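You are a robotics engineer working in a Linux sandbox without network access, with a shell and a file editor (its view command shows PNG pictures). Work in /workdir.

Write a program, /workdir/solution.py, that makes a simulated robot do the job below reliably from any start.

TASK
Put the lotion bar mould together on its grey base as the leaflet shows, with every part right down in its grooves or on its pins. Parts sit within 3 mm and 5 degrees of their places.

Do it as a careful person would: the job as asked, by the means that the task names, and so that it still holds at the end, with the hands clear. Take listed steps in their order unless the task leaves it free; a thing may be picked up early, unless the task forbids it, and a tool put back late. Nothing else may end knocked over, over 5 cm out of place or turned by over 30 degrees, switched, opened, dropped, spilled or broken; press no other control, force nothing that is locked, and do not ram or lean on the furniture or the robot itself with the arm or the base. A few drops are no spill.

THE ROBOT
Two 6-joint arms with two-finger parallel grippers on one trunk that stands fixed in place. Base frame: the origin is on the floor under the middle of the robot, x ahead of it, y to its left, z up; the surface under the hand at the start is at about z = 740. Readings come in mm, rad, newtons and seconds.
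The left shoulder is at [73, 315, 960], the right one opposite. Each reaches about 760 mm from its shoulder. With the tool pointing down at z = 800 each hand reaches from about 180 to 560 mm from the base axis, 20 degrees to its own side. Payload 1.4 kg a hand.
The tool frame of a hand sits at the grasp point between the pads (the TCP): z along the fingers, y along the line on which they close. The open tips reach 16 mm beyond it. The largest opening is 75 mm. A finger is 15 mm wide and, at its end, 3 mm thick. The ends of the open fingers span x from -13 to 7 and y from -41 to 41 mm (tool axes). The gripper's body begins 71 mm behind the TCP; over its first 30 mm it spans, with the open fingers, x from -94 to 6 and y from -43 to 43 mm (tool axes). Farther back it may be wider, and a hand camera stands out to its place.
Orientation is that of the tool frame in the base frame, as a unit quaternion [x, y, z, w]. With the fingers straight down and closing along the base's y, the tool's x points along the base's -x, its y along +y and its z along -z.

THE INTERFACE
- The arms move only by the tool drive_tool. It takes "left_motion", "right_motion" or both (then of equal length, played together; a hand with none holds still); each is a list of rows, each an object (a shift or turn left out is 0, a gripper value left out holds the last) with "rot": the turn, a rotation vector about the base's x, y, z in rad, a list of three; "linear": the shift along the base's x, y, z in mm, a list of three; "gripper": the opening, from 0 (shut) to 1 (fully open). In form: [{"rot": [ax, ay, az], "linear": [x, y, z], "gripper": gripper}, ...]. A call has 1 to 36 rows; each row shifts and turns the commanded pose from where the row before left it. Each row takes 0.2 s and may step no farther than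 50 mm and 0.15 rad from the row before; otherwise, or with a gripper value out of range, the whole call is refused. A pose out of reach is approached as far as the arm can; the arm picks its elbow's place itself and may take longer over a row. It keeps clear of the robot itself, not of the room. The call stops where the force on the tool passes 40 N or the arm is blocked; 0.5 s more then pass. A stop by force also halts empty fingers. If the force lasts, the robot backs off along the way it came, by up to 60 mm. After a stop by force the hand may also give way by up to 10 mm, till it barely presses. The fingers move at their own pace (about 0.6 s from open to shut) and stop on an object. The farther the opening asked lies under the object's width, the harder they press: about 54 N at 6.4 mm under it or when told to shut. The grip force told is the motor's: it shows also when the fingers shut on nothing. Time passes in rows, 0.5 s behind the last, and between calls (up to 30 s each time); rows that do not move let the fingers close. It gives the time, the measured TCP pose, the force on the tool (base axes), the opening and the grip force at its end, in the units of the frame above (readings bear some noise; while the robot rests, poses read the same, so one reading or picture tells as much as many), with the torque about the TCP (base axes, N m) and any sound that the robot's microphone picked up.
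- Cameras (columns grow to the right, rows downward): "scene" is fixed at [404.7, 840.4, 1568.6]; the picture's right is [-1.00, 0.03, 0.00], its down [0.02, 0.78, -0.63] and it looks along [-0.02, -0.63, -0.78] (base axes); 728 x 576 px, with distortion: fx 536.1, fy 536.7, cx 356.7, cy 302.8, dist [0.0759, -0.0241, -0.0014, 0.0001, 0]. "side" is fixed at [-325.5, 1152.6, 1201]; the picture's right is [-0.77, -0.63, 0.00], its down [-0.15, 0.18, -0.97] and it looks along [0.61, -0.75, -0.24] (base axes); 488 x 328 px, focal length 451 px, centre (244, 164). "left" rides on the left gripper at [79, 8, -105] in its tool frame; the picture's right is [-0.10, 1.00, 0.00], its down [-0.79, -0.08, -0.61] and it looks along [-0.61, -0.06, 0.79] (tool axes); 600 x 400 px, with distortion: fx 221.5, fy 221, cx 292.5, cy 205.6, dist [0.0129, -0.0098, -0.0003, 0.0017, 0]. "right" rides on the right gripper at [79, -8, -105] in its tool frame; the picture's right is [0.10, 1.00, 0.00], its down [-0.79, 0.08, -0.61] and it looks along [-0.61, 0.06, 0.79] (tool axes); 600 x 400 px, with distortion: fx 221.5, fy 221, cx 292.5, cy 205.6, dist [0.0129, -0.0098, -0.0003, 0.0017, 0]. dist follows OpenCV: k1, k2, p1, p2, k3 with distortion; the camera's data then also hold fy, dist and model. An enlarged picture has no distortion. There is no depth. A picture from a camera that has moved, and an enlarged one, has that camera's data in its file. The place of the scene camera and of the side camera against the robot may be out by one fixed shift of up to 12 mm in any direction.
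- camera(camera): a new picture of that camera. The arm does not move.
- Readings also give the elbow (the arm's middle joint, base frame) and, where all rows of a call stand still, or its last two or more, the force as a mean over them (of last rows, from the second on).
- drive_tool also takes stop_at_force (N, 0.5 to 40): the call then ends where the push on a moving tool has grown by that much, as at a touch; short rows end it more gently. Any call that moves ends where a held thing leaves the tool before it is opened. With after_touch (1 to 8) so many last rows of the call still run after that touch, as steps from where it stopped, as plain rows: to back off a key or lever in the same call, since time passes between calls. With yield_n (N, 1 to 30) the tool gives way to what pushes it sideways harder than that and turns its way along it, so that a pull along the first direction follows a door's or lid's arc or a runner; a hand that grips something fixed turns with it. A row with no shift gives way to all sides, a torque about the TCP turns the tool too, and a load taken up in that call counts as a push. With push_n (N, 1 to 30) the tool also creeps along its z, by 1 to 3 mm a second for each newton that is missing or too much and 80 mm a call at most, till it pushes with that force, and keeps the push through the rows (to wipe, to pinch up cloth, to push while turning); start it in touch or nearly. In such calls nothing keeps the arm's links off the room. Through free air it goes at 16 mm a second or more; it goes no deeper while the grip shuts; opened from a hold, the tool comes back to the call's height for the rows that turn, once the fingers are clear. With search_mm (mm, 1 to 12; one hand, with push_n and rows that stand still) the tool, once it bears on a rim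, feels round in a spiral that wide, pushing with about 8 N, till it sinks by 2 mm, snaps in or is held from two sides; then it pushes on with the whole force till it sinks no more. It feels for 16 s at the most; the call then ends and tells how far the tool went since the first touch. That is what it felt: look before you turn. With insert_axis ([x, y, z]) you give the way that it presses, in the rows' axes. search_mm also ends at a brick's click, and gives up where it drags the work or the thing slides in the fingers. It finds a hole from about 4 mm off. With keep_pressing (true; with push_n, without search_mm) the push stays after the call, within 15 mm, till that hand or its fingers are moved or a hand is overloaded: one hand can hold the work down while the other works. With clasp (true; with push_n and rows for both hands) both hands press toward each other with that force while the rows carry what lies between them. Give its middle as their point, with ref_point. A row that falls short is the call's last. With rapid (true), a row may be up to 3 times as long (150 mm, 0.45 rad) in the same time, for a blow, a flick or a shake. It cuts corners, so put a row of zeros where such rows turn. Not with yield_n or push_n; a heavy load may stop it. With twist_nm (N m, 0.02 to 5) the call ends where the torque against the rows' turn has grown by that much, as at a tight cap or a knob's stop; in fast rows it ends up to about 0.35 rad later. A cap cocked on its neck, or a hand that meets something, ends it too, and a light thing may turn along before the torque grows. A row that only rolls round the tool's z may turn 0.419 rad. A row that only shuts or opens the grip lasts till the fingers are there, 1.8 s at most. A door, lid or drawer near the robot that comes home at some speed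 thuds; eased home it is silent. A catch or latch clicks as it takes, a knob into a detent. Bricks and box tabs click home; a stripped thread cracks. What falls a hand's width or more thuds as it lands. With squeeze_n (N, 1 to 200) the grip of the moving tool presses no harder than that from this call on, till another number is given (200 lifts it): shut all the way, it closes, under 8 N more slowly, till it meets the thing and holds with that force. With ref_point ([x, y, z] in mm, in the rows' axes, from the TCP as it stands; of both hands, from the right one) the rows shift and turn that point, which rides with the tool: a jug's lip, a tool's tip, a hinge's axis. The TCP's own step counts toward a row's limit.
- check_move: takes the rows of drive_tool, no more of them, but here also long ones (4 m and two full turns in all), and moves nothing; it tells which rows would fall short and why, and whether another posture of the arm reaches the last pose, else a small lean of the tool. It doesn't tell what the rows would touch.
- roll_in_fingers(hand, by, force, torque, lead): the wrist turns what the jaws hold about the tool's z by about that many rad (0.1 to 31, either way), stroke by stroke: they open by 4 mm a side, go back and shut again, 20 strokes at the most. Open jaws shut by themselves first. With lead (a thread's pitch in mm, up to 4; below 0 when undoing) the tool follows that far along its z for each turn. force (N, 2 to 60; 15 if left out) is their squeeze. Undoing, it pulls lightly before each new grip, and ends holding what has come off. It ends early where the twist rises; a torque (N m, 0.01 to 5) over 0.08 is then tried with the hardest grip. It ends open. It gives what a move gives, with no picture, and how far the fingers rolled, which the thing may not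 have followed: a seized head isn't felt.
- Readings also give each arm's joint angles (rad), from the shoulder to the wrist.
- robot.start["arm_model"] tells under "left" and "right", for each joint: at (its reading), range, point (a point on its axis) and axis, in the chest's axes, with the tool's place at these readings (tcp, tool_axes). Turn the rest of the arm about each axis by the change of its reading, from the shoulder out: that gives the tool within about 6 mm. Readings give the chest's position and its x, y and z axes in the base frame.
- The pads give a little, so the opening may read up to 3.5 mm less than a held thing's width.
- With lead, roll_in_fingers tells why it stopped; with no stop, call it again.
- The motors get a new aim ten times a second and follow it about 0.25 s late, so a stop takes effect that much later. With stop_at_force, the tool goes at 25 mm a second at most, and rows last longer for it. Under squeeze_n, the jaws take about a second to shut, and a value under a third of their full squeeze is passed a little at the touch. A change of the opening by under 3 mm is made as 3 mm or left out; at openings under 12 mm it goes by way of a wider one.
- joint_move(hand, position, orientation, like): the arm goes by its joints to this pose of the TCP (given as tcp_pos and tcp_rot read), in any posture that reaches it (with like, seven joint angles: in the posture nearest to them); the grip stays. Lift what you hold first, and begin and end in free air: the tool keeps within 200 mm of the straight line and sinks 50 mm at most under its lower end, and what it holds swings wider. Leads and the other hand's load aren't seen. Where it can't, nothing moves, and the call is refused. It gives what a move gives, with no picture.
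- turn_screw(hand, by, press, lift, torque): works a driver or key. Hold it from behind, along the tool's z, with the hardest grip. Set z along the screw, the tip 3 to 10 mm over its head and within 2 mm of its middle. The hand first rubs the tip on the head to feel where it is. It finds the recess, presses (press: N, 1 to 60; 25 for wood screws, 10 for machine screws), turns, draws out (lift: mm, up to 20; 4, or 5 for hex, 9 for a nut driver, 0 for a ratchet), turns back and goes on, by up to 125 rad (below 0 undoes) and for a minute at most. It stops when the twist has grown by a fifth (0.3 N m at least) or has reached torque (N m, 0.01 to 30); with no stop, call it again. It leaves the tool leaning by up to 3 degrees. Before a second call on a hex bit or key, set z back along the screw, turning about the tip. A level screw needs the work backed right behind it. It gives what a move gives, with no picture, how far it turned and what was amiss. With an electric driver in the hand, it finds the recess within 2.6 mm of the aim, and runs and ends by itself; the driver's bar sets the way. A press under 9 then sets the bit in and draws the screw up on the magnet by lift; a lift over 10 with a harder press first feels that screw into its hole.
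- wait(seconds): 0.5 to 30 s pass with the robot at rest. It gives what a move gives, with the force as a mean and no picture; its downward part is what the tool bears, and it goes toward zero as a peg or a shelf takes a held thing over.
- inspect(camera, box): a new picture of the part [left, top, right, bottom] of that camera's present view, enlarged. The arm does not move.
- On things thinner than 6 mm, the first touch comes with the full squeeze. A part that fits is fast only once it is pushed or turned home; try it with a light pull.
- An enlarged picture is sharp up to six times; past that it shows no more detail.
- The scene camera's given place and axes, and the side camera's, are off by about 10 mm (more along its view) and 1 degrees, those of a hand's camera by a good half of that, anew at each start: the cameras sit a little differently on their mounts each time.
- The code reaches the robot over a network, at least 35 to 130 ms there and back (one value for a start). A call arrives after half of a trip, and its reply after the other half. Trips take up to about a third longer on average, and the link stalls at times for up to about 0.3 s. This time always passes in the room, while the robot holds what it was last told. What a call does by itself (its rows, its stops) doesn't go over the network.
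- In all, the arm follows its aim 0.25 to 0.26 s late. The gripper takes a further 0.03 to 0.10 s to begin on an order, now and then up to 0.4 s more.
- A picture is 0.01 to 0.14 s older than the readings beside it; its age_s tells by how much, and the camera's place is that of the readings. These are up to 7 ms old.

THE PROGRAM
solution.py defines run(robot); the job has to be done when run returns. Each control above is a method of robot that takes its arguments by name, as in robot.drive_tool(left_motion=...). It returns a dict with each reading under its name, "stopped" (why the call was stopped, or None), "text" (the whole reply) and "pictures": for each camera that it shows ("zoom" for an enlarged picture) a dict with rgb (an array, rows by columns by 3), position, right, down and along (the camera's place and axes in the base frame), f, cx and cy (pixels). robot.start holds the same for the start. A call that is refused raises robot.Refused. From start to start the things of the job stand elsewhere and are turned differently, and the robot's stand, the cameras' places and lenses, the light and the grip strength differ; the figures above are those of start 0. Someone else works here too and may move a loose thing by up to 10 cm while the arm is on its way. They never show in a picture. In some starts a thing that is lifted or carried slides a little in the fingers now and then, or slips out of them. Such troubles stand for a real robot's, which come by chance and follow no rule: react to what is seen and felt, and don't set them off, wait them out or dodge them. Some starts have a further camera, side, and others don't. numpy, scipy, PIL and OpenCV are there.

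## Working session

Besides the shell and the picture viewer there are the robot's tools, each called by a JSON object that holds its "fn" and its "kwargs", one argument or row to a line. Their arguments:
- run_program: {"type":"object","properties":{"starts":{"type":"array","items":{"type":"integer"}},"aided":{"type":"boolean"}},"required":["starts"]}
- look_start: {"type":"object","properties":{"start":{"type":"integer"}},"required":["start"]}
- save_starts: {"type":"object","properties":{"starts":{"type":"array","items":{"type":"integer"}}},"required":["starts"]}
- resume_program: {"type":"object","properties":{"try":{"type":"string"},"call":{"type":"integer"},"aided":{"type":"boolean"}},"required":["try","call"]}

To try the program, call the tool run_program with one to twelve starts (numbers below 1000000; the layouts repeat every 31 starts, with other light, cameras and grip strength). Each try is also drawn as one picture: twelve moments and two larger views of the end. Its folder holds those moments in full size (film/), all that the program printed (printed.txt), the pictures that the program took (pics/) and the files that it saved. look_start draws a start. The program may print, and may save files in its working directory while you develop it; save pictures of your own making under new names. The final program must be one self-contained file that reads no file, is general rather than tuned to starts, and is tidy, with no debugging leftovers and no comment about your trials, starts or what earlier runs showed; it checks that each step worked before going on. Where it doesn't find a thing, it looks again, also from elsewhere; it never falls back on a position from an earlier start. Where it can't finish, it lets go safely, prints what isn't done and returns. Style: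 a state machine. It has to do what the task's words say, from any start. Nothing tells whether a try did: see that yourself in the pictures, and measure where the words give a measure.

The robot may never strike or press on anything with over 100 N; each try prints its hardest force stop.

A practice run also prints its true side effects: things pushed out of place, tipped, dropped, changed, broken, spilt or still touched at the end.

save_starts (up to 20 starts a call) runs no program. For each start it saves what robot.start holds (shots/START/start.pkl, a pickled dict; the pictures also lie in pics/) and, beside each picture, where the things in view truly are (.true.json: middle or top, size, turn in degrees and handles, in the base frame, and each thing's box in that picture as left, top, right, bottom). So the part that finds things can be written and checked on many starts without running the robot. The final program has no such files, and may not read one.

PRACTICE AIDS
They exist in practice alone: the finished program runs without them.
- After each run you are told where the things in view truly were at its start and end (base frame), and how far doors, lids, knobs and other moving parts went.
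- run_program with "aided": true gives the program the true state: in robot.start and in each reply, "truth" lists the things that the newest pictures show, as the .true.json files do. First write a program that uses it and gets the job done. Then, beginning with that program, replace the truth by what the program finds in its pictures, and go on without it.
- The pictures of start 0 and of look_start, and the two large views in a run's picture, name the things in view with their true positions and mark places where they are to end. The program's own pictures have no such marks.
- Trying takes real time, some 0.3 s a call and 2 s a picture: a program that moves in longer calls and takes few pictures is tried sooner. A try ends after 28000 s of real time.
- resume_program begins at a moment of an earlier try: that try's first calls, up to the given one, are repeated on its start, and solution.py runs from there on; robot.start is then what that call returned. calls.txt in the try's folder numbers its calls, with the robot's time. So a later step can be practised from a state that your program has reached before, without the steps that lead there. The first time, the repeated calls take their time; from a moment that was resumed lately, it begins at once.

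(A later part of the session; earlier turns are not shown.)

```bash
cd /workdir; cat src/e_arm.py src/g_plan.py
```

```text
# ------------------------------------------------------------------ cameras and arms

def camera_pose(picture):
    return pose(picture["position"], turn_of(np.c_[picture["right"], picture["down"], picture["along"]]))


class Camera(Frame):
    """A camera on an arm or, without one, fixed in the room."""

    def __init__(self, belief, robot, name, arm=None):
        picture = robot.start["pictures"][name]
        self.mount = camera_pose(picture) if arm is None else inverse(arm.reading) @ camera_pose(picture)
        super().__init__(belief, arm, self.mount, spread(13, 1.0) if arm is None else spread(6, 0.35))
        self.robot, self.name = robot, name
        self.lens = picture["f"], np.array([picture["cx"], picture["cy"]])
        self.frame_size = np.array(picture["rgb"].shape[1::-1])

    def picture(self, region=None):
        region = [0, 0, *self.frame_size] if region is None else region
        picture = self.robot.inspect(camera=self.name, box=[float(v) for v in region])["pictures"]["zoom"]
        if self.parent:
            self.parent.reading = camera_pose(picture) @ inverse(self.mount)
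        return View(picture)

    def region_around(self, points):
        """The part of the camera's frame that shows these points of the world."""
        pixels = to_pixels(apply(inverse(self.pose()), points), *self.lens)
        low, high = np.clip([pixels.min(0) - 15, pixels.max(0) + 15], 0, self.frame_size)
        half = self.frame_size / 2 * np.clip(((high - low) / self.frame_size).max(), 0.3, 0.6)
        middle = np.clip((low + high) / 2, half, self.frame_size - half)
        return np.r_[middle - half, middle + half]


def eased(count):
    share = np.arange(1, count + 1) / count
    return share ** 2 * (3 - 2 * share)


def line(start, goal, pace):
    """Poses along a straight way, on average pace mm apart; a degree counts as 4 mm."""
    length = max(np.linalg.norm(goal[:3, 3] - start[:3, 3]), 4 * angle_of(inverse(start) @ goal) / DEG)
    return [blend(start, goal, share) for share in eased(int(length / pace) + 2)]


class Arm(Frame):
    """One arm. Its pose is the tool's true one: the reading, corrected by the errors of the joints.

    Of the twelve errors (local), six last and six change with every move. The joints stick,
    so each is aimed past its goal by its dead band, and by what it has lately fallen short.
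    """

    LASTING, PASSING = np.full(6, 1.3 * DEG), np.array([0.13, 0.12, 0.12, 0.12, 0.12, 0.1]) * DEG
    DEAD_BAND = np.array([0.13, 0.37, 0.12, 0.19, 0.19, 0.13]) * DEG

    def __init__(self, belief, robot, name):
        super().__init__(belief, None, np.zeros(12), np.r_[self.LASTING, self.PASSING])
        start = robot.start
        self.robot, self.name = robot, name
        self.side = 1 if name == "left" else -1
        chest = pose(start["chest position"], turn_of(np.array(start["chest axes"]).T))
        self.kinematics = Kinematics(start["arm_model"][name], chest)
        self.joints, self.reading = self.kinematics.home, self.kinematics.tool
        self.aimed, self.shortfall = self.reading, np.zeros(6)
        self.width = self.opening = start[name + "_width"]
        self.camera = Camera(belief, robot, name, self)
        self.held, self.grasp = None, None

    def true_joints(self):
        return self.joints + self.local[:6] + self.local[6:]

    def pose(self):
        return self.kinematics.forward(self.true_joints())[0] @ inverse(
            self.kinematics.forward(self.joints)[0]) @ self.reading

    def jacobian(self):
        result = np.zeros((6, len(self.belief.covariance)))
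        result[:, self.columns] = np.tile(self.kinematics.forward(self.true_joints())[1], 2)
        return result

    def correct(self, step):
        self.local = self.local + step

    def links(self, joints):
        """The arm behind the gripper's underside, as rods: both ends and a radius."""
        tool = self.kinematics.forward(joints)[0]
        points = [*self.kinematics.skeleton(joints), apply(tool, (-45, 0, -100))]
        return [(a, b, 45) for a, b in zip(points, points[1:])] + [(points[-1], apply(tool, self.camera.mount[:3, 3]), 25)]

    def pieces(self, camera):
        """Convex pieces, as corner points in the world, that cover what a camera may see of the arm."""
        tool, cube = self.pose(), np.array(list(itertools.product((-1, 1), repeat=3)))
        rods = [] if camera is self.camera else self.links(self.true_joints())
        return ([apply(tool, piece) for piece in gripper_pieces(self.width)]
                + [np.r_[a + radius * cube, b + radius * cube] for a, b, radius in rods])

    def gap_to(self, other, tool, other_tool):
        """The room between the links of both arms with their tools at these poses."""
        (points, radii), (other_points, other_radii) = (
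            (np.concatenate([np.linspace(a, b, 8) for a, b, _ in rods]), np.repeat([rod[2] for rod in rods], 8))
            for rods in (self.links(self.solve(tool)), other.links(other.solve(other_tool))))
        return (np.linalg.norm(points[:, None] - other_points, axis=2) - radii[:, None] - other_radii).min()

    def solve(self, tool):
        joints = self.kinematics.solve(tool)
        if self.kinematics.margin(joints) < -4:
            raise Trouble(f"the {self.name} hand cannot reach there")
        return joints

    def rows_along(self, path, opening=None):
        """Rows that take the true joint angles through those of the path, one row for each."""
        here = self.kinematics.solve(self.pose())
        here = self.true_joints() if here is None else here
        low, high = self.kinematics.limits.T + np.array([[0.01], [-0.01]])
        low[2] = self.kinematics.straight + 0.15
        rows, before, lead = [], here, np.zeros(6)
        for joints in path:
            if abs(joints - before).max() > 1e-9:
                lead = self.DEAD_BAND * np.clip((joints - before) / (0.06 * DEG), -1, 1)
            self.goal = self.joints + joints - here
            aim = self.kinematics.forward(np.clip(self.goal + self.shortfall + lead, low, high))[0]
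            step, turn = aim[:3, 3] - self.aimed[:3, 3], turn_of(aim @ inverse(self.aimed))
            pieces = int(max(np.linalg.norm(step) / 49, np.linalg.norm(turn) / 0.148)) + 1
            rows += [{"linear": list(step / pieces), "rot": list(turn / pieces)}] * pieces
            self.aimed, before = aim, joints
        if opening is not None:
            self.opening = opening
            rows[0] = {**rows[0], "gripper": opening / FULL_OPENING}
        return rows

    def straight_path(self, goals, pace):
        stops = [self.pose()] + list(goals)
        return [self.solve(tool) for start, goal in zip(stops, stops[1:]) for tool in line(start, goal, pace)]

    def raised(self, tool, floor):
        """The pose, lifted as far as it takes to have the fingertips and their load above a floor."""
        points = [(0, y, FINGERTIP) for y in (-40, 40)]
        if self.held:
            points = np.r_[points, apply(self.held.local, self.held.shape.corners)]
        return shift(z=max(0.0, floor - apply(tool, points)[:, 2].min())) @ tool

    def high_path(self, goal, floor):
        """A way that rises to the floor, keeps above it, and ends at the goal or straight over it."""
        up, over = self.raised(self.pose(), floor), self.raised(goal, floor)
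        first, last = self.solve(up), self.solve(over)
        count = max(np.linalg.norm(over[:3, 3] - up[:3, 3]) / 28, abs(last - first).max() / 0.085)
        path = self.straight_path([up], 14) if up[2, 3] > self.pose()[2, 3] + 3 else []
        for share in eased(int(count) + 3):
            joints = first + share * (last - first)
            higher = self.kinematics.solve(self.raised(self.kinematics.forward(joints)[0], floor))
            path.append(joints if higher is None else higher)
        return path

    def glide(self, *goals, pace=5.0, free=True):
        drive({self: self.rows_along(self.straight_path(goals, pace))}, free)

    def grip(self, opening, **options):
        """Move the fingers alone."""
        self.opening = opening
        reply = self.robot.drive_tool(**{self.name + "_motion": [{"gripper": opening / FULL_OPENING}]}, **options)
        self.note(reply)

    def feels(self, width):
        """Whether the fingers have stopped on something of this width."""
        return max(0.45 * width, width - 4.5) < self.width < width + 2

    def note(self, reply):
        """Take in the readings after a move."""
        joints = np.array(reply[self.name + "_joint angles"])[Kinematics.JOINTS]
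        travel = abs(joints - self.joints).max()
        self.joints, self.width = joints, reply[self.name + "_width"]
        *vector, scalar = reply[self.name + "_tcp_rot"]
        sine = np.linalg.norm(vector)
        self.reading = pose(reply[self.name + "_tcp_pos"], np.array(vector) / sine * 2 * np.arctan2(sine, scalar))
        self.belief.loosen(self.columns[:6], np.full(6, 0.15 * DEG * travel))
        self.local = np.r_[self.local[:6] + 0.3 * self.local[6:], np.zeros(6)]
        self.belief.reset(self.columns[6:], self.PASSING)
        return travel


def drive(rows_by_arm, free=True):
    """Play rows on one arm or both. Only a move through free air tells what the joints fall short by."""
    robot = next(iter(rows_by_arm)).robot
    length = max(map(len, rows_by_arm.values()))
    for first in range(0, length, 36):
        reply = robot.drive_tool(**{arm.name + "_motion": (rows + [{"linear": [0, 0, 0]}] * length)[:length][first:first + 36]
                                    for arm, rows in rows_by_arm.items()})
        if reply["stopped"]:
            break
    for arm in rows_by_arm:
        travel = arm.note(reply)
        if reply["stopped"]:
            arm.aimed = arm.reading
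        elif free:
            arm.shortfall += np.clip(0.25 + travel, 0, 0.75) * (arm.goal - arm.joints)
    if reply["stopped"]:
        raise Trouble(f"the move was stopped: {reply['stopped']}")


# ------------------------------------------------------------------ grasps

# For fitting each shape: the height of the fingertips on it, and where along it they may take hold.
GRIP_HEIGHT = {POST: 33.0, WALL: 22.0, TEAL: 25.0, PINK: 27.0, BAR: -4.0}
GRIP_SPOTS = {POST: (-2.0,), WALL: (-14, -40, -58, 2), TEAL: (-14, -40, -58, 2), PINK: (-3, 3),
              BAR: (-14, -32, 2)}
LEANS = (12, 18, 24, 29, 5, -3, -12)

# local: the tool in the part's frame; width: of the part between the fingers; depth: how far they reach down it
Grasp = namedtuple("Grasp", "cost local width depth kind")


def tool_at_tip(tip, lean):
    """The tool with its fingertips at a frame, leaning by so many degrees to point along its x."""
    return tip @ turned(y=180 - lean) @ shift(-1.8, 0, -FINGERTIP)


def tip_of(tool):
    return apply(tool, (1.8, 0, FINGERTIP))


def retreat(tool):
    """The steepest way up that keeps a part between the fingers."""
    way = np.array([0, 0, 1.0]) - tool[2, 1] * tool[:3, 1]
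    return way / np.linalg.norm(way)


def stands(shape, place):
    return max((place @ relabel)[2, 2] for relabel in shape.symmetries) > np.cos(9 * DEG)


@functools.cache
def fitting_grasps(shape):
    """Grasps from above, across the thickness, with the camera over one end."""
    grasps = []
    for (index, relabel), spot, lean in itertools.product(enumerate(shape.symmetries), GRIP_SPOTS[shape], LEANS):
        grasps.append(Grasp(0.1 * abs(spot - GRIP_SPOTS[shape][0]) + 0.012 * (lean - LEANS[0]) ** 2,
                            relabel @ tool_at_tip(shift(spot, 0, GRIP_HEIGHT[shape]), lean),
                            2 * shape.high[1], shape.high[2] - GRIP_HEIGHT[shape], (index, lean > 15)))
    return sorted(grasps, key=lambda grasp: grasp.cost)


def rescue_grasps(shape, place):
    """Grasps across any two long faces of a part."""
    size, up, grasps = shape.high - shape.low, place[2, :3], []
    middle, spots = ((0, 0, POST_TOP / 2), (0, -10, 10, -18, 18)) if shape is POST else (shape.middle, range(-72, 73, 12))
    for across, top in itertools.permutations(np.flatnonzero(shape.axis == 0)):
        if abs(up[across]) > 0.92:
            continue
        full = min(size[top] - 0.6, 22)
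        depths = (full + 4, full) if full < 10 else (full, 0.7 * full, 6.0)
        for sense, spot, depth, lean in itertools.product((1, -1), spots, depths, (0, 10, 20, 29, 38, -10, -20, -28)):
            x, z = sense * shape.axis, np.copysign(1, up[top]) * np.eye(3)[top]
            frame = pose(middle, turn_of(np.c_[x, np.cross(z, x), z]))
            tip = shift(spot, 0, size[top] / 2 - depth + PAD_HALF * abs(np.sin(lean * DEG)))
            cost = 12 + 0.03 * abs(spot) + 0.004 * (lean - 5) ** 2 + 30 / depth + 8 * up[across] ** 2
            kind = (across, sense, np.sign(lean - 5) * (1 + (lean > 25)) if shape is POST else int(spot / 40))
            grasps.append(Grasp(cost, frame @ tool_at_tip(tip, lean), size[across], depth, kind))
    return sorted(grasps, key=lambda grasp: grasp.cost)


def askew(shape, grasp, tilt):
    """The tool of a grasp, rolled about the part's length: shutting the fingers rolls the part after it."""
    pivot = shift(*apply(grasp.local, (0, 0, FINGERTIP - grasp.depth / 2)))
    return pivot @ turned(*tilt * shape.axis) @ inverse(pivot) @ grasp.local


@functools.cache
def gripper_points(side, width):
    """Points all over the fingers, the gripper's underside and the camera."""
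    points = [(79, 8 * side, -105) + 15 * np.array(list(itertools.product((-1, 0, 1), repeat=3))),
              np.array(list(itertools.product(range(-94, 9, 10), range(-50, 51, 10), (-54,))))]
    for z in np.arange(FINGERTIP, -55, -4):
        back, inner, outer = (np.interp(-z, -FINGER[:, 0], column) for column in FINGER.T[1:])
        xs = np.linspace(min(back, -PAD_HALF), PAD_HALF, int((PAD_HALF - back) / 4) + 3)
        points.append([(x, sign * (width / 2 + y), z) for x in xs for y in (inner, outer) for sign in (-1, 1)])
    return np.concatenate(points)


def strain(arm, tools, slack=0.0):
    """A cost that grows as the poses come near the limits of the arm."""
    margin = np.inf
    for tool in tools:
        margin = min(margin, arm.kinematics.margin(arm.kinematics.solve(tool)))
        if margin < 1 - 3 * slack:
            return np.inf
    return max(0.0, 20 - margin) ** 2 / 12


# ------------------------------------------------------------------ planning

# A pick starts a part on its way to a seat. A move is what the hand does next with the part that
# it holds: "fit" it, "set_down" at a rest, or "hand_over" from a pose of the tool to another grasp.
Pick = namedtuple("Pick", "cost part arm grasp approach opening seat", defaults=[None] * 6)
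Move = namedtuple("Move", "cost state goal relabel grasp", defaults=[None] * 4)


def cheapest(*options):
    return min(options, key=lambda option: option.cost)


class Planner:
    """Finds hands and grasps that bring a part to one seat, in reach and clear of all else.

    A thorough planner also takes parts askew, lays them flat, and hands them from hand to hand.
    """

    CARRY_HEIGHT, RUN_UP = 92.0, 70.0
    REST_COST, HAND_OVER_COST = 22.0, 35.0

    def __init__(self, scene, seat, thorough):
        self.scene, self.seat, self.thorough = scene, seat, thorough
        self.known = {}

    def _once(self, method, *arguments):
        key = (method.__name__, *((a.round(3) + 0.0).tobytes() if isinstance(a, np.ndarray) else a for a in arguments))
            self.known[key] = method(*arguments)

    def holding(self, arm, part, tool, opening, least=1.5, slack=0.0):
        """The cost of bringing a tool to a pose at a part, at least so many mm clear of the rest."""
        rise = max(0.0, self.CARRY_HEIGHT + 15 - tip_of(self.scene.on_board(tool))[2])
        cost = strain(arm, (tool, shift(z=rise) @ tool), slack) if tool[2, 2] < -0.3 else np.inf
        if cost == np.inf:
            return cost
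        points, way = apply(tool, gripper_points(arm.side, opening)), retreat(tool)
        gap = self.scene.clearance(points, [part])
        if gap < least - slack:
            return np.inf
        gap = min(gap + 4, self.scene.clearance(np.r_[points + 5 * way, points + 16 * way], [part]))
        return np.inf if gap < least - slack else cost + max(0.0, 6 - gap) ** 2

    def seating(self, arm, part, local, slack=0.0):
        """The move that fits a part, if it is held from above and across its thickness."""
        shape, base = part.shape, self.scene.base.pose()
        for relabel in shape.symmetries:
            hold = inverse(relabel) @ local
            if max(hold[0, 0], hold[2, 2]) < -0.78 and tip_of(hold)[0] < 25:
                if shape is BAR:
                    hold = shift(z=max(0.0, 4 - tip_of(hold)[2])) @ hold
                goals = [self.seat @ turn for turn in shape.symmetries if turn[2, 2] > 0]
                return cheapest(*(Move(self.holding(arm, part, base @ goal @ hold, 2 * shape.high[1] + 8, 1.5, slack),
                                       "fit", goal, relabel) for goal in goals))
        return Move(np.inf)

    def meetings(self, giver):
        """Poses in which a hand can offer a part to the other, with their costs."""
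        found = []
        for x, y, tilt, bearing, roll in itertools.product((340, 420), (-70, 70), (45, 30, 60), range(-30, 151, 30),
                                                           range(0, 360, 30)):
            tip = shift(x, y, self.scene.board.pose()[2, 3] + 150) @ turned(z=-giver.side * bearing)
            tool = tool_at_tip(tip @ turned(y=-tilt) @ turned(z=roll), 0)
            found.append((strain(giver, [tool]), tool))
        return sorted((entry for entry in found if entry[0] < 8), key=lambda entry: entry[0])

    def hand_over(self, giver, part, local, width):
        """The best way to pass a part to a grasp of the other hand that can fit it."""
        taker, best = self.scene.other(giver), Move(np.inf)
        fingers = cKDTree(apply(local, gripper_points(giver.side, width + 14)))
        for grasp in fitting_grasps(part.shape):
            cost = self.HAND_OVER_COST + grasp.cost + self._once(self.seating, taker, part, grasp.local).cost
            way = [grasp.local @ shift(z=-back) for back in (0, 25, self.RUN_UP)]
            points = np.concatenate([apply(tool, gripper_points(taker.side, grasp.width + 18)) for tool in way])
            if cost > best.cost - 3 or fingers.query(points, distance_upper_bound=12)[0].min() < 12:
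                continue
            for offer, tool in self._once(self.meetings, giver):
                place = tool @ inverse(local)
                tools = [place @ way[0], place @ way[2]]
                if cost + offer < best.cost - 1 and tools[0][2, 2] < -0.45 and self.is_high(part.shape, place):
                    total = cost + offer + strain(taker, tools)
                    if total < best.cost and min(giver.gap_to(taker, tool, pose_) for pose_ in tools) > 15:
                        best = Move(total, "hand_over", tool, None, grasp)
        return best

    def is_high(self, shape, place):
        return apply(self.scene.on_board(place), shape.corners)[:, 2].min() > self.CARRY_HEIGHT

    def rests(self, part):
        """Free places where a part can wait for another grasp."""
        scene, shape = self.scene, part.shape
        base, board = scene.base.pose(), scene.board.pose()
        spots = [base @ shift(x, y, BASE_TOP) for x in (-40, 10) for y in (-45, 0, 45)]
        attitudes = [np.eye(4)]
        if self.thorough:
            spots += [board @ shift(x, y) for x in (-100, -20) for y in (-250, -170, 170, 250)]
            attitudes += [turned(90), turned(-90)] * (shape is not BAR)
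        places = [base @ shift(x, 0, RIM) @ ACROSS for x in (-48, 0, 48)] if shape is BAR else []
        for spot, heading, attitude in itertools.product(spots, range(0, 180, 45), attitudes):
            corners = apply(attitude, shape.corners)
            places.append(spot @ turned(z=heading) @ shift(*-corners.mean(0)[:2], -corners[:, 2].min()) @ attitude)
        outline = np.concatenate([np.linspace(*edge, 20) for edge in np.array(box_edges((shape.low, shape.high)))])
        return [place for place in places if scene.clearance(apply(place, outline) + (0, 0, 9), [part]) > 8]

    def grasps(self, part, place):
        """All hands and grasps for a part at a place, the likeliest first."""
        upright = stands(part.shape, place)
        grasps = fitting_grasps(part.shape) * int(upright)
        if self.thorough or not upright or part.shape is BAR:
            grasps = grasps + rescue_grasps(part.shape, place)
        return [(arm, grasp) for grasp in grasps if (place @ grasp.local)[2, 2] < -0.3 for arm in self.scene.arms]

    def take(self, part, place, arm, grasp):
        """The best way to set the open fingers around a part for one grasp."""
        best, upright = Pick(np.inf), stands(part.shape, place)
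        tilts = (0, 11, -11, 22, -22) if self.thorough and (part.shape is WALL or not upright) else (0,)
        for tilt, play in itertools.product(tilts, (14, 8)):
            cost, sine = grasp.cost + 0.5 * (14 - play) + 0.8 * abs(tilt), abs(np.sin(tilt * DEG))
            if cost < best.cost and grasp.width * sine < 0.5 * grasp.depth:
                approach, opening = askew(part.shape, grasp, tilt), grasp.width + 1.2 * sine * grasp.depth + play
                cost += self.holding(arm, part, place @ approach, opening, 1.5 if grasp.depth > 14 else 0.3)
                best = cheapest(best, Pick(cost, part, arm, grasp, approach, opening, self.seat))
        return best

    def variety(self, part, place):
        """The best pick of each kind."""
        picks = {}
        for arm, grasp in self.grasps(part, place):
            known = picks.get((arm, grasp.kind), Pick(np.inf))
            if grasp.cost < known.cost - 2:
                picks[arm, grasp.kind] = cheapest(known, self.take(part, place, arm, grasp))
        return sorted((pick for pick in picks.values() if pick.cost < np.inf), key=lambda pick: pick.cost)

    def direct(self, part, place):
        """The best pick at a place that needs no rest on its way."""
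        best = Pick(np.inf)
        for arm, grasp in self.grasps(part, place):
            onward = self._once(self.seating, arm, part, grasp.local).cost if grasp.cost < best.cost else np.inf
            if grasp.cost + onward < best.cost:
                pick = self.take(part, place, arm, grasp)
                best = cheapest(best, pick._replace(cost=pick.cost + onward))
        for pick in self._once(self.variety, part, place) if self.thorough and best.cost > self.HAND_OVER_COST else []:
            if pick.cost + self.HAND_OVER_COST < best.cost - 5:
                move = self._once(self.hand_over, pick.arm, part, pick.grasp.local, pick.grasp.width)
                best = cheapest(best, pick._replace(cost=pick.cost + move.cost))
        return best

    def landings(self, arm, part, local, width, slack=0.0):
        """The moves that bring a held part to a rest, each with that rest."""
        to_base = inverse(self.scene.base.pose())
        for place, relabel in itertools.product(self._once(self.rests, part), part.shape.symmetries):
            cost = self.REST_COST + self.holding(arm, part, place @ relabel @ local, width + 8, 0.2, slack)
            yield Move(cost, "set_down", to_base @ place @ relabel), place

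    def resting(self, arm, part, local, width, bound, slack=0.0):
        """The best move to a rest from which the part can be fitted, if it costs less than a bound."""
        options, best = [], Move(np.inf)
        for move, place in self.landings(arm, part, local, width, slack):
            flat = not stands(part.shape, place)
            if flat or part.shape not in (TEAL, PINK):
                options.append((move.cost + self.HAND_OVER_COST * flat, move, place))
        for least, move, place in sorted(options, key=lambda option: option[0]):
            if least >= min(bound, best.cost - 8):
                break
            best = cheapest(best, move._replace(cost=move.cost + self._once(self.direct, part, place).cost))
        return best

    def anywhere(self, arm, part, local, width):
        """The easiest move to a rest, whatever may come after."""
        return cheapest(Move(np.inf), *(move for move, _ in self.landings(arm, part, local, width, 1.0)))

    def pick(self, parts):
        """The best start for bringing one of the parts to the seat."""
        best = cheapest(*(self.direct(part, part.pose()) for part in parts))
        if best.cost > self.REST_COST:
            picks = [pick for part in parts for pick in self._once(self.variety, part, part.pose())]
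            for pick in sorted(picks, key=lambda pick: pick.cost):
                if pick.cost + self.REST_COST < best.cost - 8:
                    move = self.resting(pick.arm, pick.part, pick.grasp.local, pick.grasp.width, best.cost - pick.cost)
                    best = cheapest(best, pick._replace(cost=pick.cost + move.cost))
        return best

    def onward(self, arm, part, local, width):
        """The best next move for a part as it has come to lie in the fingers."""
        best = self.seating(arm, part, local, 1.0)
        if best.cost > self.REST_COST + 25:
            if self.thorough:
                best = cheapest(best, self.hand_over(arm, part, local, width))
            best = cheapest(best, self.resting(arm, part, local, width, best.cost, 1.0))
        return best
```

```bash
cd /workdir; cat src/h_skills.py; cat dev/harness.py; cat solution.py
```

```text
# ------------------------------------------------------------------ moving about and looking

CRUISE_HEIGHT = 100.0


def corners_of(body):
    return apply(body.pose(), body.shape.corners)


class Mover:
    """Takes the hands from place to place, over the kit and out of each other's way."""

    def __init__(self, scene):
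        self.scene, self.arms = scene, scene.arms
        self.out = set()

    def floor(self):
        return self.scene.board.pose()[2, 3] + CRUISE_HEIGHT

    def travel(self, goals, opening=None, staying=()):
        """Bring each arm named to its goal, or straight over it; any other one retires."""
        for arm in self.out - set(goals) - set(staying):
            self.retire(arm)
        self.out |= set(goals)
        if goals:
            drive({arm: arm.rows_along(arm.high_path(goal, self.floor()), opening) for arm, goal in goals.items()})

    def retire(self, arm):
        aside = tool_at_tip(shift(270, 470 * arm.side, self.floor() + 90), 0)
        drive({arm: arm.rows_along(arm.high_path(aside, self.floor()))})
        self.out.discard(arm)

    def servo(self, arm, target, tolerance, part):
        """Move and look at a part until the tool is at a target that is worked out anew after each look."""
        for _ in range(3):
            arm.glide(target())
            self.watch(arm, part)
            if gap_between(arm.pose(), target(), [(-20, 0, FINGERTIP), (20, 0, FINGERTIP)]) < tolerance:
                return

    def watch(self, arm, part):
        self.scene.look(arm.camera, corners_of(part))
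        if part.refuted():
            part.lost = not isinstance(part.parent, Arm)
            raise Trouble(f"the {part.shape.name} is not where it was")

    def park(self):
        """Swing both arms out to the sides, where they hide nothing from the fixed camera."""
        goals = {arm: tool_at_tip(shift(110, 555 * arm.side, self.floor() + 110) @ turned(z=40 * arm.side), 0)
                 for arm in self.arms}
        self.travel({arm: goal for arm, goal in goals.items() if gap_between(arm.pose(), goal, np.zeros(3)) > 30})
        self.out.clear()

    def viewpoint(self, arm, spot, aside=0):
        """A pose from which a hand's camera sees a spot of the board beyond the fingertips, or None."""
        spot = apply(self.scene.board.pose(), (*spot, 0))
        away = spot - arm.kinematics.points[0]
        heading = turned(z=np.arctan2(away[1], away[0]) / DEG + aside)
        for back, height, lean in ((50, 140, 10), (90, 140, 20), (130, 140, 28), (180, 150, 36)):
            tool = tool_at_tip(shift(*spot) @ heading @ shift(-back, 0, height), lean)
            if strain(arm, [tool]) < 20 and self.scene.clearance(apply(tool, gripper_points(arm.side, FULL_OPENING))) > 14:
                return tool
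        return None

    def peer(self, spot, aside):
        """Look at a spot of the board from one side; tells whether a hand could get there."""
        y = apply(self.scene.board.pose(), (*spot, 0))[1]
        for arm in sorted(self.arms, key=lambda arm: -arm.side * y):
            tool = self.viewpoint(arm, spot, aside)
            if tool is not None:
                self.travel({arm: tool}, FULL_OPENING)
                self.scene.look(arm.camera, self.scene.area(spot, 120, 120))
                return True
        return False


# ------------------------------------------------------------------ taking and leaving a part

def drawn_back(tool, distance):
    return shift(*distance * retreat(tool)) @ tool


def close_on(scene, arm, part, grasp, approach):
    """Shut the fingers; from then on the part lies flat against the pads, midway between them."""
    arm.grip(0)
    if not arm.feels(grasp.width):
        raise Trouble(f"the fingers did not close on the {part.shape.name}")
    part.rebase(arm)
    part.local = inverse(grasp.local) @ approach @ part.local
    part.loosen((0.5, 1.5, 0.5), (2, 1, 2), inverse(part.local) @ PAD)
    arm.held, arm.grasp = part, grasp
    flush = part.local @ grasp.local
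    rows = adjoint(inverse(PAD)) @ arm.against(part)
    scene.belief.observe(rows[[1, 3, 5]], (apply(flush, PAD[:3, 3])[1], *turn_of(flush)[[0, 2]]),
                         (0.5, 0.6 * DEG, 0.6 * DEG))


def take(mover, pick):
    """Grasp the part and draw it straight up. On a thin part the fingertips first feel for the ground."""
    arm, part, grasp = pick.arm, pick.part, pick.grasp

    def above(height):
        return lambda: drawn_back(part.pose() @ pick.approach, height)

    mover.travel({arm: above(grasp.depth + 40)()}, pick.opening)
    part.loosen(0.7, 0.7)
    mover.watch(arm, part)
    mover.servo(arm, above(grasp.depth + 9), 2.6, part)
    mover.servo(arm, above(0), 2.0, part)
    if grasp.depth < 10:
        arm.glide(above(-2.5)(), pace=1.5, free=False)
    close_on(mover.scene, arm, part, grasp, pick.approach)
    mover.watch(arm, part)
    arm.glide(shift(z=16) @ arm.pose(), pace=4, free=False)


def leave(mover, arm):
    """Let the arm relax, open the fingers a little and draw them up."""
    scene, part = mover.scene, arm.held
    arm.glide(arm.pose(), free=False)
    scene.jostle()
    scene.look(arm.camera, corners_of(part))
    part.rebase(scene.base)
    arm.held = None
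    arm.grip(max(arm.grasp.width + 8, 13))
    part.loosen((0.5, 0.5, 3.0 if part.shape is BAR else 0.8), 1.0)
    scene.jostle()
    scene.look(arm.camera, corners_of(part))
    arm.glide(drawn_back(arm.pose(), arm.grasp.depth + 12))
    part.loosen(0.5, 1.0)
    mover.watch(arm, part)


def set_down(mover, arm, goal):
    """Lower the held part on to a rest, given in the base's frame."""
    part = arm.held

    def above(height):
        return lambda: shift(z=height) @ mover.scene.base.pose() @ goal @ inverse(part.local)

    mover.travel({arm: above(0)()})
    mover.scene.look(arm.camera, corners_of(part))
    mover.servo(arm, above(8), 2.5, part)
    arm.glide(above(-2)(), pace=2.5, free=False)


def hand_over(mover, giver, offer, grasp):
    """Hold the part out in the air, and take it from there with the other hand."""
    scene, part, taker = mover.scene, giver.held, mover.scene.other(giver)

    def behind(distance):
        return lambda: part.pose() @ grasp.local @ shift(z=-distance)

    mover.travel({giver: offer})
    mover.watch(giver, part)
    mover.travel({taker: behind(Planner.RUN_UP)()}, grasp.width + 18, staying=[giver])
    scene.look(taker.camera, corners_of(part))
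    for distance, tolerance in ((grasp.depth + 12, 3.0), (0, 2.5)):
        mover.servo(taker, behind(distance), tolerance, part)
    close_on(scene, taker, part, grasp, grasp.local)
    giver.held = None
    giver.grip(giver.grasp.width + 14)
    part.loosen(1.0, 1.5)
    giver.glide(giver.pose() @ shift(z=-giver.grasp.depth - 45), pace=6)
    mover.watch(taker, part)


# ------------------------------------------------------------------ fitting a part

def swirl(place, count):
    """Poses that ease a part up from a place where it hangs, and go once round it under a growing push."""
    angles = 2.4 * count + np.arange(9) * np.pi / 3
    radii = min(2.5 + count, 6) * np.array([0.5, 1, 1, 1, 1, 1, 1, 0.7, 0])
    heights = (2, -1, -2, -2.5, -3, -3.5, -4, -4.5, -3 - 2 * min(count, 4))
    return [shift(*offset) @ place for offset in zip(radii * np.cos(angles), radii * np.sin(angles), heights)]


class Fitter:
    """Brings the held part to a goal in the base's frame, looking after every move."""

    TRIES = 9

    def __init__(self, mover, arm, goal):
        self.mover, self.scene, self.arm, self.goal = mover, mover.scene, arm, goal
        self.part = arm.held

    def place(self):
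        """Where the part is, in the frame of its goal."""
        return inverse(self.scene.base.pose() @ self.goal) @ self.part.pose()

    def tool_for(self, place):
        return self.scene.base.pose() @ self.goal @ place @ inverse(self.part.local)

    def move(self, *places, pace=2.5, free=False):
        self.arm.glide(*map(self.tool_for, places), pace=pace, free=free)
        if not free:
            self.scene.jostle()
        self.mover.watch(self.arm, self.part)

    def arrive(self):
        self.mover.travel({self.arm: self.tool_for(np.eye(4))})
        self.mover.watch(self.arm, self.part)

    def hover(self, place, tolerance=1.0):
        """Come to rest at a pose in free air; place is a function that gives it."""
        for _ in range(4):
            self.move(place(), pace=6, free=True)
            if gap_between(self.place(), place(), self.part.shape.corners) < tolerance:
                return

    def height(self, end):
        """How high an end (-1 or 1) of the part's underside is over its goal."""
        return apply(self.place(), (end * self.part.shape.high[0], 0, 0))[2]

    def push_home(self, travel):
        """Press the part down the rest of its travel, and swirl it where it hangs.

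        Fingertips that reach below a bar stop short on the wall, and the bar drops the last bit.
        Any part that is nearly down and gets no farther is likewise left to its own weight.
        """
        floor, hung = max(0.0, 3.5 - tip_of(inverse(self.part.local))[2]), 0
        for _ in range(self.TRIES):
            before = self.place()[2, 3]
            self.move(*swirl(shift(z=before), hung) if hung else [shift(z=0.6 * floor - 3)], pace=3.5)
            if max(self.height(-1), self.height(1)) < max(floor + 1, min(2.5 + 3 * hung, 9, travel / 3)):
                return
            hung = 0 if hung and self.place()[2, 3] < before - 2 else hung + 1
        raise Trouble(f"the {self.part.shape.name} does not go right down")

    def enter(self, end, goal, mouth_height, tries):
        """Push to a goal that has one end of the part inside its support; tells whether that end went in."""
        for count in range(tries):
            hanging = shift(z=self.height(end) - apply(goal, (end * self.part.shape.high[0], 0, 0))[2]) @ goal
            self.move(*swirl(hanging, count) if count else [], goal, pace=3.5 if count else 2.5)
            if self.height(end) < mouth_height - 2.5:
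                return True
        return False

    def fit_post(self):
        """Dip one corner into the socket, slide it to the socket's corner, and stand the post up."""
        depth, corner = BASE_TOP - SOCKET_FLOOR, POST_HALF

        def tilted(aside, height, tilt=4.0):
            return shift(-corner + aside, -corner + aside, depth + height) @ turned(tilt, -tilt) @ shift(corner, corner)

        self.arrive()
        self.move(tilted(1.0, 14), pace=10, free=True)
        for _ in range(self.TRIES):
            self.hover(lambda: tilted(1.0, 4), 1.8)
            self.move(tilted(1.0, -3), tilted(-2.5, -4), tilted(-1.5, -7, 1.0), pace=1.5)
            if self.place()[2, 3] < depth - 2.5:
                return self.push_home(depth)
            self.move(shift(z=5) @ self.place())
        raise Trouble("the post does not find its socket")

    def fit_between(self, supports):
        """Enter the end nearer to the camera into its support, then the other end, and push home."""
        shape = self.part.shape
        entry, back_off, first_pitch = (PIN_TOP - POST_TOP, 0.0, 3.0) if shape is BAR else (WALL_HEIGHT, 1.5, 5.0)

        def mouth(end):
            nominal = apply(self.goal, (end * SOCKET_AT, 0, entry))
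            support = min(supports, key=lambda body: np.linalg.norm(body.seat[:2, 3] - nominal[:2]))
            return apply(inverse(self.goal) @ support.local @ inverse(support.seat), nominal)

        def entering(along, near, far):
            """The part with its ends so high over their mouths, and shifted along from the near one."""
            start, span = mouth(-1), mouth(1) - mouth(-1)
            return (shift(start[0] + along, start[1], entry + near) @ turned(z=np.arctan2(span[1], span[0]) / DEG)
                    @ turned(y=(near - far) / (2 * SOCKET_AT) / DEG) @ shift(SOCKET_AT))

        rise = 2 * SOCKET_AT * first_pitch * DEG
        self.arrive()
        for _ in range(self.TRIES // 2):
            self.hover(lambda: entering(back_off, 4, 4 + rise), 2.2)
            if self.enter(-1, entering(back_off, -6, rise - 6), entry, 2):
                self.move(entering(-0.7 * back_off, -7, 4))
                if self.enter(1, entering(-0.7 * back_off, -8 - back_off, -6), entry, 3):
                    return self.push_home(entry)
            self.move(shift(z=entry + 5 - min(self.height(-1), self.height(1))) @ self.place())
        raise Trouble(f"the {shape.name} does not go in")


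# ------------------------------------------------------------------ sliding the base

def slide_base(mover, contacts, way_in, goal):
    """Set both shut hands against the base and slide it along the board's x to a goal.

    contacts holds each tool's pose in the base's frame; way_in is the last shift towards it.
    """
    scene, arms, base = mover.scene, mover.arms, mover.scene.base
    sense = np.sign(goal[0, 3] - base.local[0, 3])

    def move(place, rows):
        drive({arm: arm.rows_along([arm.solve(blend(arm.pose(), place @ contacts[arm], share)) for share in eased(rows)])
               for arm in arms})

    def look():
        for arm in arms:
            scene.look(arm.camera)

    def hands():
        return sum(tip_of(arm.pose()) for arm in arms) / 2

    mover.travel({arm: base.pose() @ shift(*-way_in) @ contacts[arm] for arm in arms}, 0)
    look()
    for height, rows in ((12, 8), (0, 4)):
        move(base.pose() @ shift(*-way_in + (0, 0, height)), rows)
        look()
    unloaded = [arm.shortfall.copy() for arm in arms]
    move(base.pose(), 5)
    look()
    for arm in arms:
        touching = tip_of(inverse(base.pose()) @ arm.pose()) - tip_of(contacts[arm])
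        contacts[arm] = shift(5 * sense, touching[1], touching[2]) @ contacts[arm]
    for _ in range(10):
        left = (goal[0, 3] - base.local[0, 3]) * sense
        if left < 8:
            break
        before = hands()
        move(scene.board.pose() @ blend(base.local, goal, min(1.0, 30 / left)), 7)
        base.local = scene.on_board(shift(*(hands() - before)[:2]) @ base.pose())
        base.loosen((4, 3, 0.5), (0.3, 0.8, 1.5))
        with contextlib.suppress(Trouble):
            look()
    for arm, shortfall in zip(arms, unloaded):
        arm.shortfall, contacts[arm] = shortfall, inverse(base.pose()) @ arm.pose()
    move(base.pose() @ shift(*-way_in - (3 * sense, 0, 0)), 5)
    flat = shift(*base.local[:2, 3]) @ turned(z=heading_of(base.local))
    base.put(scene.board, flat, (3, 3, 0.1), (0.05, 0.05, 1.2))
    look()


def draw_base(mover, goal):
    """Hook a fingertip into each near socket and draw the base towards the robot."""
    contacts = {arm: tool_at_tip(shift(-SOCKET_AT, arm.side * SOCKET_AT, BASE_TOP - 9) @ turned(z=-90 * arm.side), 25)
                for arm in mover.arms}
    slide_base(mover, contacts, np.array([0, 0, -16.0]), goal)


def return_base(mover):
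    """Push the base back to its place by its near side."""
    contacts = {arm: shift(-BASE_HALF - 3, arm.side * 85, 14) @ turned(y=-25) @ tool_at_tip(turned(z=-90 * arm.side), 18)
                for arm in mover.arms}
    slide_base(mover, contacts, np.array([12.0, 0, 0]), np.eye(4))
"""dev only: runs prog with logging, checkpoints and overlays. config in /workdir/dev/cfg.json"""
from dbg import *
import json, sys, io, traceback, os
import prog
from prog import DEG
SHAPES={n:getattr(prog,n) for n in 'BASE POST WALL TEAL PINK BAR BOARD'.split()}
class Proxy:
    def __init__(s,r,n): s.r=r; s.Refused=r.Refused; s.start=r.start; s.n=n; s.last=r.start; s.truth=r.start.get('truth'); s.spent={}; s.pics=[]
    def __getattr__(s,name):
        f=getattr(s.r,name)
        def g(**k):
            t=time.time(); t0=s.last.get('t',0); r=f(**k); s.n+=1; s.spent[name]=s.spent.get(name,0)+time.time()-t
            if 'left_tcp_pos' in r: s.last=r
            if r.get('truth'): s.truth=r['truth']
            if name=='inspect': s.pics=(s.pics+[r['pictures']['zoom']])[-2:]
            if r.get('stopped'): log('STOPPED',r['stopped'])
            return r
        return g
class P(pickle.Pickler):
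    def persistent_id(s,o):
        if isinstance(o,Proxy): return 'robot'
        if isinstance(o,(prog.View,prog.Fit,prog.Finder)): return 'none'
        for n,v in SHAPES.items():
            if o is v: return n
class U(pickle.Unpickler):
    def persistent_load(s,i): return RB if i=='robot' else None if i=='none' else SHAPES[i]
def load(path): return U(open(path,'rb')).load()
RB=None; LOG=None; CFG={}; BEFORE=[None]
def log(*a):
    if LOG: print('[%d]'%RB.n,*a,file=LOG,flush=True)
def vec(T): return '(%s | %s)'%(' '.join('%.1f'%v for v in T[:3,3]),' '.join('%.1f'%v for v in prog.turn_of(T)/DEG))
def wrap(cls,name,after):
    f=getattr(cls,name)
    def g(*a,**k):
        try: r=f(*a,**k)
        except prog.Trouble as e: after(e,*a,**k); raise
        after(r,*a,**k); return r
    setattr(cls,name,g)
def save_look(S,tag=''):
    ims=overlay(S.latest,1.0); W=np.concatenate([i[:576,:728] if S.camera.parent is None else i[:390,:590] for i in ims],1)
    Image.fromarray(W).save('look/%04d.jpg'%RB.n,quality=88)
    if CFG.get('raw') or S.camera.parent is None:
        pics=[dict(p,rgb=cv2.imencode('.png',np.ascontiguousarray(p['rgb']))[1]) for p in RB.pics[-len(S.views):]]
        if not os.path.exists('look/%04d.pkl'%RB.n): P(open('look/%04d.pkl'%RB.n,'wb')).dump(dict(pics=pics,scene=S,arm=S.camera.parent,before=BEFORE[0],reply={k:v for k,v in RB.last.items() if k not in('pictures','text')}))
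def on_look(r,S,cam,*a,**k):
    arm=cam.parent
    log('  look',cam.name[0],'FAIL' if isinstance(r,Exception) else '',grades(S),*(['tip',prog.tip_of(prog.inverse(S.base.pose())@arm.pose()).round(1),'w%.1f'%arm.width] if arm else []),*([vec(S.base.local),RB.last[arm.name+'_ft_force']] if arm and arm.opening==0 and not arm.held else [])); save_look(S)
def on_find(r,F,part,spot,*a,**k):
    log('  guess',part.shape.name,'near',np.round(spot),'score %.1f match %.2f par %.0f'%(r.score,r.match,r.parallax),vec(r.place),'mid',prog.apply(r.place,part.shape.middle).round(0))
    S=F.scene; b=S.belief.save(); part.put(S.board,r.place,.3,.3); fit=prog.Fit(S.belief,S.board,F.views,[part],S.bodies()); c=prog.apply(r.place,[part.shape.middle]); ims=[]
    for s,im in zip(fit.samples,overlay(fit,1.0)):
        if len(s.pixels)>5: v=s.view; ims.append(cv2.getRectSubPix(im,(400,300),tuple(np.clip(v.project(prog.apply(v.to_camera,c))[0],(200,150),v.size-(200,150)))))
    S.belief.restore(b)
    if ims: Image.fromarray(np.concatenate(ims[-4:],1)).save('look/%04d_guess%d.jpg'%(RB.n,S.parts.index(part)),quality=88)
def on_locate(r,S,*a,**k): log('  locate',S.camera.name,r,grades(S) if S.latest else ''); S.latest and save_look(S)
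def on_move(r,F,*places,**k): log('  move to',vec(places[-1]),'got',vec(F.place()),'hand',vec(prog.inverse(F.part.local)@prog.turned(y=180)),'m%.2f/%d'%(F.part.match,F.part.shown),'Fz',RB.last[F.arm.name+'_ft_force'][2])
def run(robot):
    global RB,LOG
    cfg=json.load(open('/workdir/dev/cfg.json')); os.makedirs('look',exist_ok=True); os.makedirs('ck',exist_ok=True); LOG=open('log.txt','w')
    CFG.update(cfg); wrap(prog.Scene,'photograph',lambda r,S,*a,**k:BEFORE.__setitem__(0,S.belief.save())); wrap(prog.Scene,'look',on_look); wrap(prog.Finder,'best_guess',on_find); wrap(prog.Fitter,'move',on_move); wrap(prog.Scene,'locate_base',on_locate); prog.print=lambda *a:(log('PRINT',*a),print(*a))
    if robot.start.get('t',0)>0:
        RB=Proxy(robot,int(os.path.basename(cfg['resume']).split('_')[0])); A=load(cfg['resume'])
        if cfg.get('state'): A.state=cfg['state']
    else: RB=Proxy(robot,0); A=prog.Assembly(RB)
    t0=time.time(); k=0
    if cfg.get('hook'): exec(open(cfg['hook']).read(),{'A':A,'RB':RB,'log':log,'vec':vec,'H':sys.modules[__name__],**vars(prog)})
    try:
        while A.state:
            P(open('ck/%04d_%s.pkl'%(RB.n,A.state),'wb')).dump(A)
            done=sum(p.seat is not None for p in A.scene.parts)
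            if A.state==cfg.get('stop') and done>=cfg.get('stop_at',0) and k: break
            x=''
            if A.state=='pick':
                T=A.errand; x='%s %s at %s seat %s cost %.0f approach %s open %.0f depth %.0f'%(T.arm.name,T.part.shape.name,vec(A.scene.on_board(T.part.pose())),vec(T.seat),T.cost,vec(T.approach@prog.turned(y=180)),T.opening,T.grasp.depth)
            if A.state in('set_down','hand_over'): x='%s cost %.0f'%(vec(A.move.goal),A.move.cost)
            log('STATE',A.state,'t=%.0f real=%.0f'%(RB.last['t'],time.time()-t0),x); A.step(); k+=1
    except Exception as e:
        log(traceback.format_exc()); print('EXC',repr(e))
    log('seated',' '.join(p.shape.name[0]+'%.1f'%(prog.inverse(p.seat)@p.local)[2,3] for p in A.scene.parts if p.seat is not None))
    print('calls',RB.n,'state',A.state,'seated',sum(p.seat is not None for p in A.scene.parts),'real %.0f'%(time.time()-t0),{k:round(v) for k,v in RB.spent.items()})
import sys; sys.path.insert(0,'/workdir/dev')
import harness
def run(robot): harness.run(robot)
```

```bash
cd /workdir; cat dev/brief.py dev/looks.py dev/replay.py; ls runs | tail -14; grep -h "PRINT" runs/025_start{3,4}*/log.txt | head -40
```

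```text
"""brief.py RUN [from] [to] [-l]: log without looks"""
import sys,glob,re
a=[x for x in sys.argv[1:] if x!='-l']
for d in sorted((glob.glob('/workdir/runs/'+a[0]) or glob.glob('/workdir/runs/'+a[0]+'*'))):
    print('==',d); lo=int(a[1]) if len(a)>1 else 0; hi=int(a[2]) if len(a)>2 else 1e9; n=0
    for l in open(d+'/log.txt'):
        m=re.match(r'\[(\d+)\]',l); n=int(m.group(1)) if m else n
        if not lo<=n<=hi or (' look ' in l and 'FAIL' not in l and '-l' not in sys.argv) or re.match(r'\s+[~^]+$',l) or re.search('STATE (choose|release|fit) ',l): continue
        print(l.rstrip()[:190].replace('   ',' ').replace('-0.0 ','0 ').replace('0.0 ','0 ') if 0 else re.sub(r'(?<![\d.])-?0\.0\b','0',l.rstrip()).replace('   ',' ')[:190])
"""looks.py RUN n1 n2 ... -> pics/m0.png (overlays)"""
import sys,glob; sys.path.insert(0,'/workdir/dev')
from dbg import *
d=sorted((glob.glob('/workdir/runs/'+sys.argv[1]) or glob.glob('/workdir/runs/'+sys.argv[1]+'*')))[0]; ims=[]
for n in sys.argv[2:]:
    im=np.array(Image.open('%s/look/%04d.jpg'%(d,int(n)))); cv2.putText(im,n,(5,20),0,.7,(255,0,255),2); ims.append(im)
sheet(ims,1 if max(i.shape[1] for i in ims)>700 else 2)
"""offline replay of the estimator over recorded pick..release sequences"""
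from dbg import *
import prog, harness, glob, sys, re, json, os
from prog import *
@functools.cache
def index(run):
    calls=[int(l.split()[0]) for l in open(run+'/calls.txt') if 'inspect' in l]
    return dict(zip(calls,sorted((f[:-5] for f in glob.glob(run+'/pics/*_zoom.json')),key=lambda f:int(f.split('/')[-1].split('_')[0]))))
def pic(run,n):
    f=index(run)[n]; p=json.load(open(f+'.json')); p['rgb']=np.array(Image.open(f+'.png').convert('RGB')); return p
def episodes(run,kinds):
    L=open(run+'/log.txt').read().split('\n'); out=[]; cur=None
    for l in L:
        m=re.match(r'\[(\d+)\] +(\w+) ?(\w*)',l)
        if not m: continue
        n=int(m.group(1))
        if m.group(2)=='STATE':
            st=m.group(3)
            if st=='pick': cur=dict(run=run,n=n,looks=[],name=l.split(' at ')[0].split(None,6)[-1],fit=None,line=l)
            elif cur and st=='fit': cur['fit']=n
            elif cur and st in('release','recover'):
                cur['end']=st
                if cur['fit'] and any(k in cur['name'] for k in kinds): out.append(cur)
                cur=None
            elif st in('set_down','hand_over'): cur=None
        elif cur and m.group(2)=='look': cur['looks'].append((n,float(re.search(r' w(-?[\d.]+)\s*$',l).group(1))))
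    return out
def feed(arm,p,w):
    reading=camera_pose(p)@inverse(arm.camera.mount); j=np.zeros(7); j[Kinematics.JOINTS]=arm.kinematics.solve(reading); r=turn_of(reading); a=np.linalg.norm(r)
    arm.note({arm.name+'_joint angles':j,arm.name+'_width':w,arm.name+'_tcp_pos':reading[:3,3],arm.name+'_tcp_rot':[*(r/a*np.sin(a/2)),np.cos(a/2)]})
def replay(e,most=99,each=None):
    run=e['run']; A=harness.load(f"{run}/ck/{e['n']:04d}_pick.pkl"); S=A.scene; P=A.errand; arm,part=P.arm,P.part; cam=arm.camera
    if PREP: PREP(A)
    cam.region_around=lambda p:0; part.loosen(.7,.7); k=0
    for n,w in e['looks']:
        ps=[pic(run,n-1),pic(run,n)]; it=iter(ps)
        def picture(region=None):
            p=next(it); arm.reading=camera_pose(p)@inverse(cam.mount); return View(p)
        cam.picture=picture
        if not arm.held and w<P.grasp.width+2:
            arm.grip=lambda o:feed(arm,ps[0],w); close_on(S,arm,part,P.grasp,P.approach)
        else: feed(arm,ps[0],w)
        if n>e['fit']:
            if not k:
                M=harness.load(f"{run}/ck/{e['fit']:04d}_fit.pkl").move; part.rebase(arm,M.relabel)
            k+=1
            if k>2: S.jostle()
        S.look(cam,0)
        place=inverse(S.base.pose()@M.goal)@part.pose() if k else None
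        if each: each(n,S,part,place)
        if k>=most: break
    return place,part
PREP=None
if __name__=='__main__':
    exec(sys.argv[3] if len(sys.argv)>3 else '')
    Z=[]
    for run in sorted(glob.glob('/workdir/runs/'+sys.argv[1])):
        es=episodes(run,sys.argv[2].split(',')); seen=0; out=[]
        for e in es:
            if abs(float(e['line'].split(' at (')[1].split()[1]))<110: continue
            if e['end']!='release' and 'start1' not in run[-6:]: continue
            place,part=replay(e,99 if e['end']=='release' else 6); z=[apply(place,(s*part.shape.high[0],0,0))[2] for s in(-1,1)]; Z.append(z)
            out.append('%s%d(%.1f %.1f x%.1f)'%(e['name'][0],e['n'],*z,place[0,3]))
        print(run.split('_')[-1],*out,flush=True)
    Z=np.array(Z); print('mean',Z.mean(0),'rms',np.sqrt((Z**2).mean(0)),'max',abs(Z).max())
024_start7
024_start8
025_start0
025_start1
025_start10
025_start11
025_start12
025_start2
025_start24
025_start3
025_start4
025_start5
025_start7
025_start9
[99] PRINT Trouble in state release: the corner post is not where it was
[234] PRINT Trouble in state pick: the corner post is not where it was
[261] PRINT Trouble in state pick: the corner post is not where it was
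[319] PRINT Trouble in state release: the corner post is not where it was
[383] PRINT Trouble in state release: the wall is not where it was
[726] PRINT Trouble in state pick: the pink divider is not where it was
[748] PRINT Trouble in state pick: the pink divider is not where it was
[1010] PRINT The mould is put together.
[15] PRINT Trouble in state meet: the right hand's camera does not see the base
[617] PRINT Trouble in state pick: the pictures do not match the kit
[686] PRINT Trouble in state pick: the fingers did not close on the teal divider
[706] PRINT Trouble in state pick: the teal divider is not where it was
[737] PRINT Trouble in state pick: the pictures do not match the kit
[1016] PRINT The mould is put together.
```

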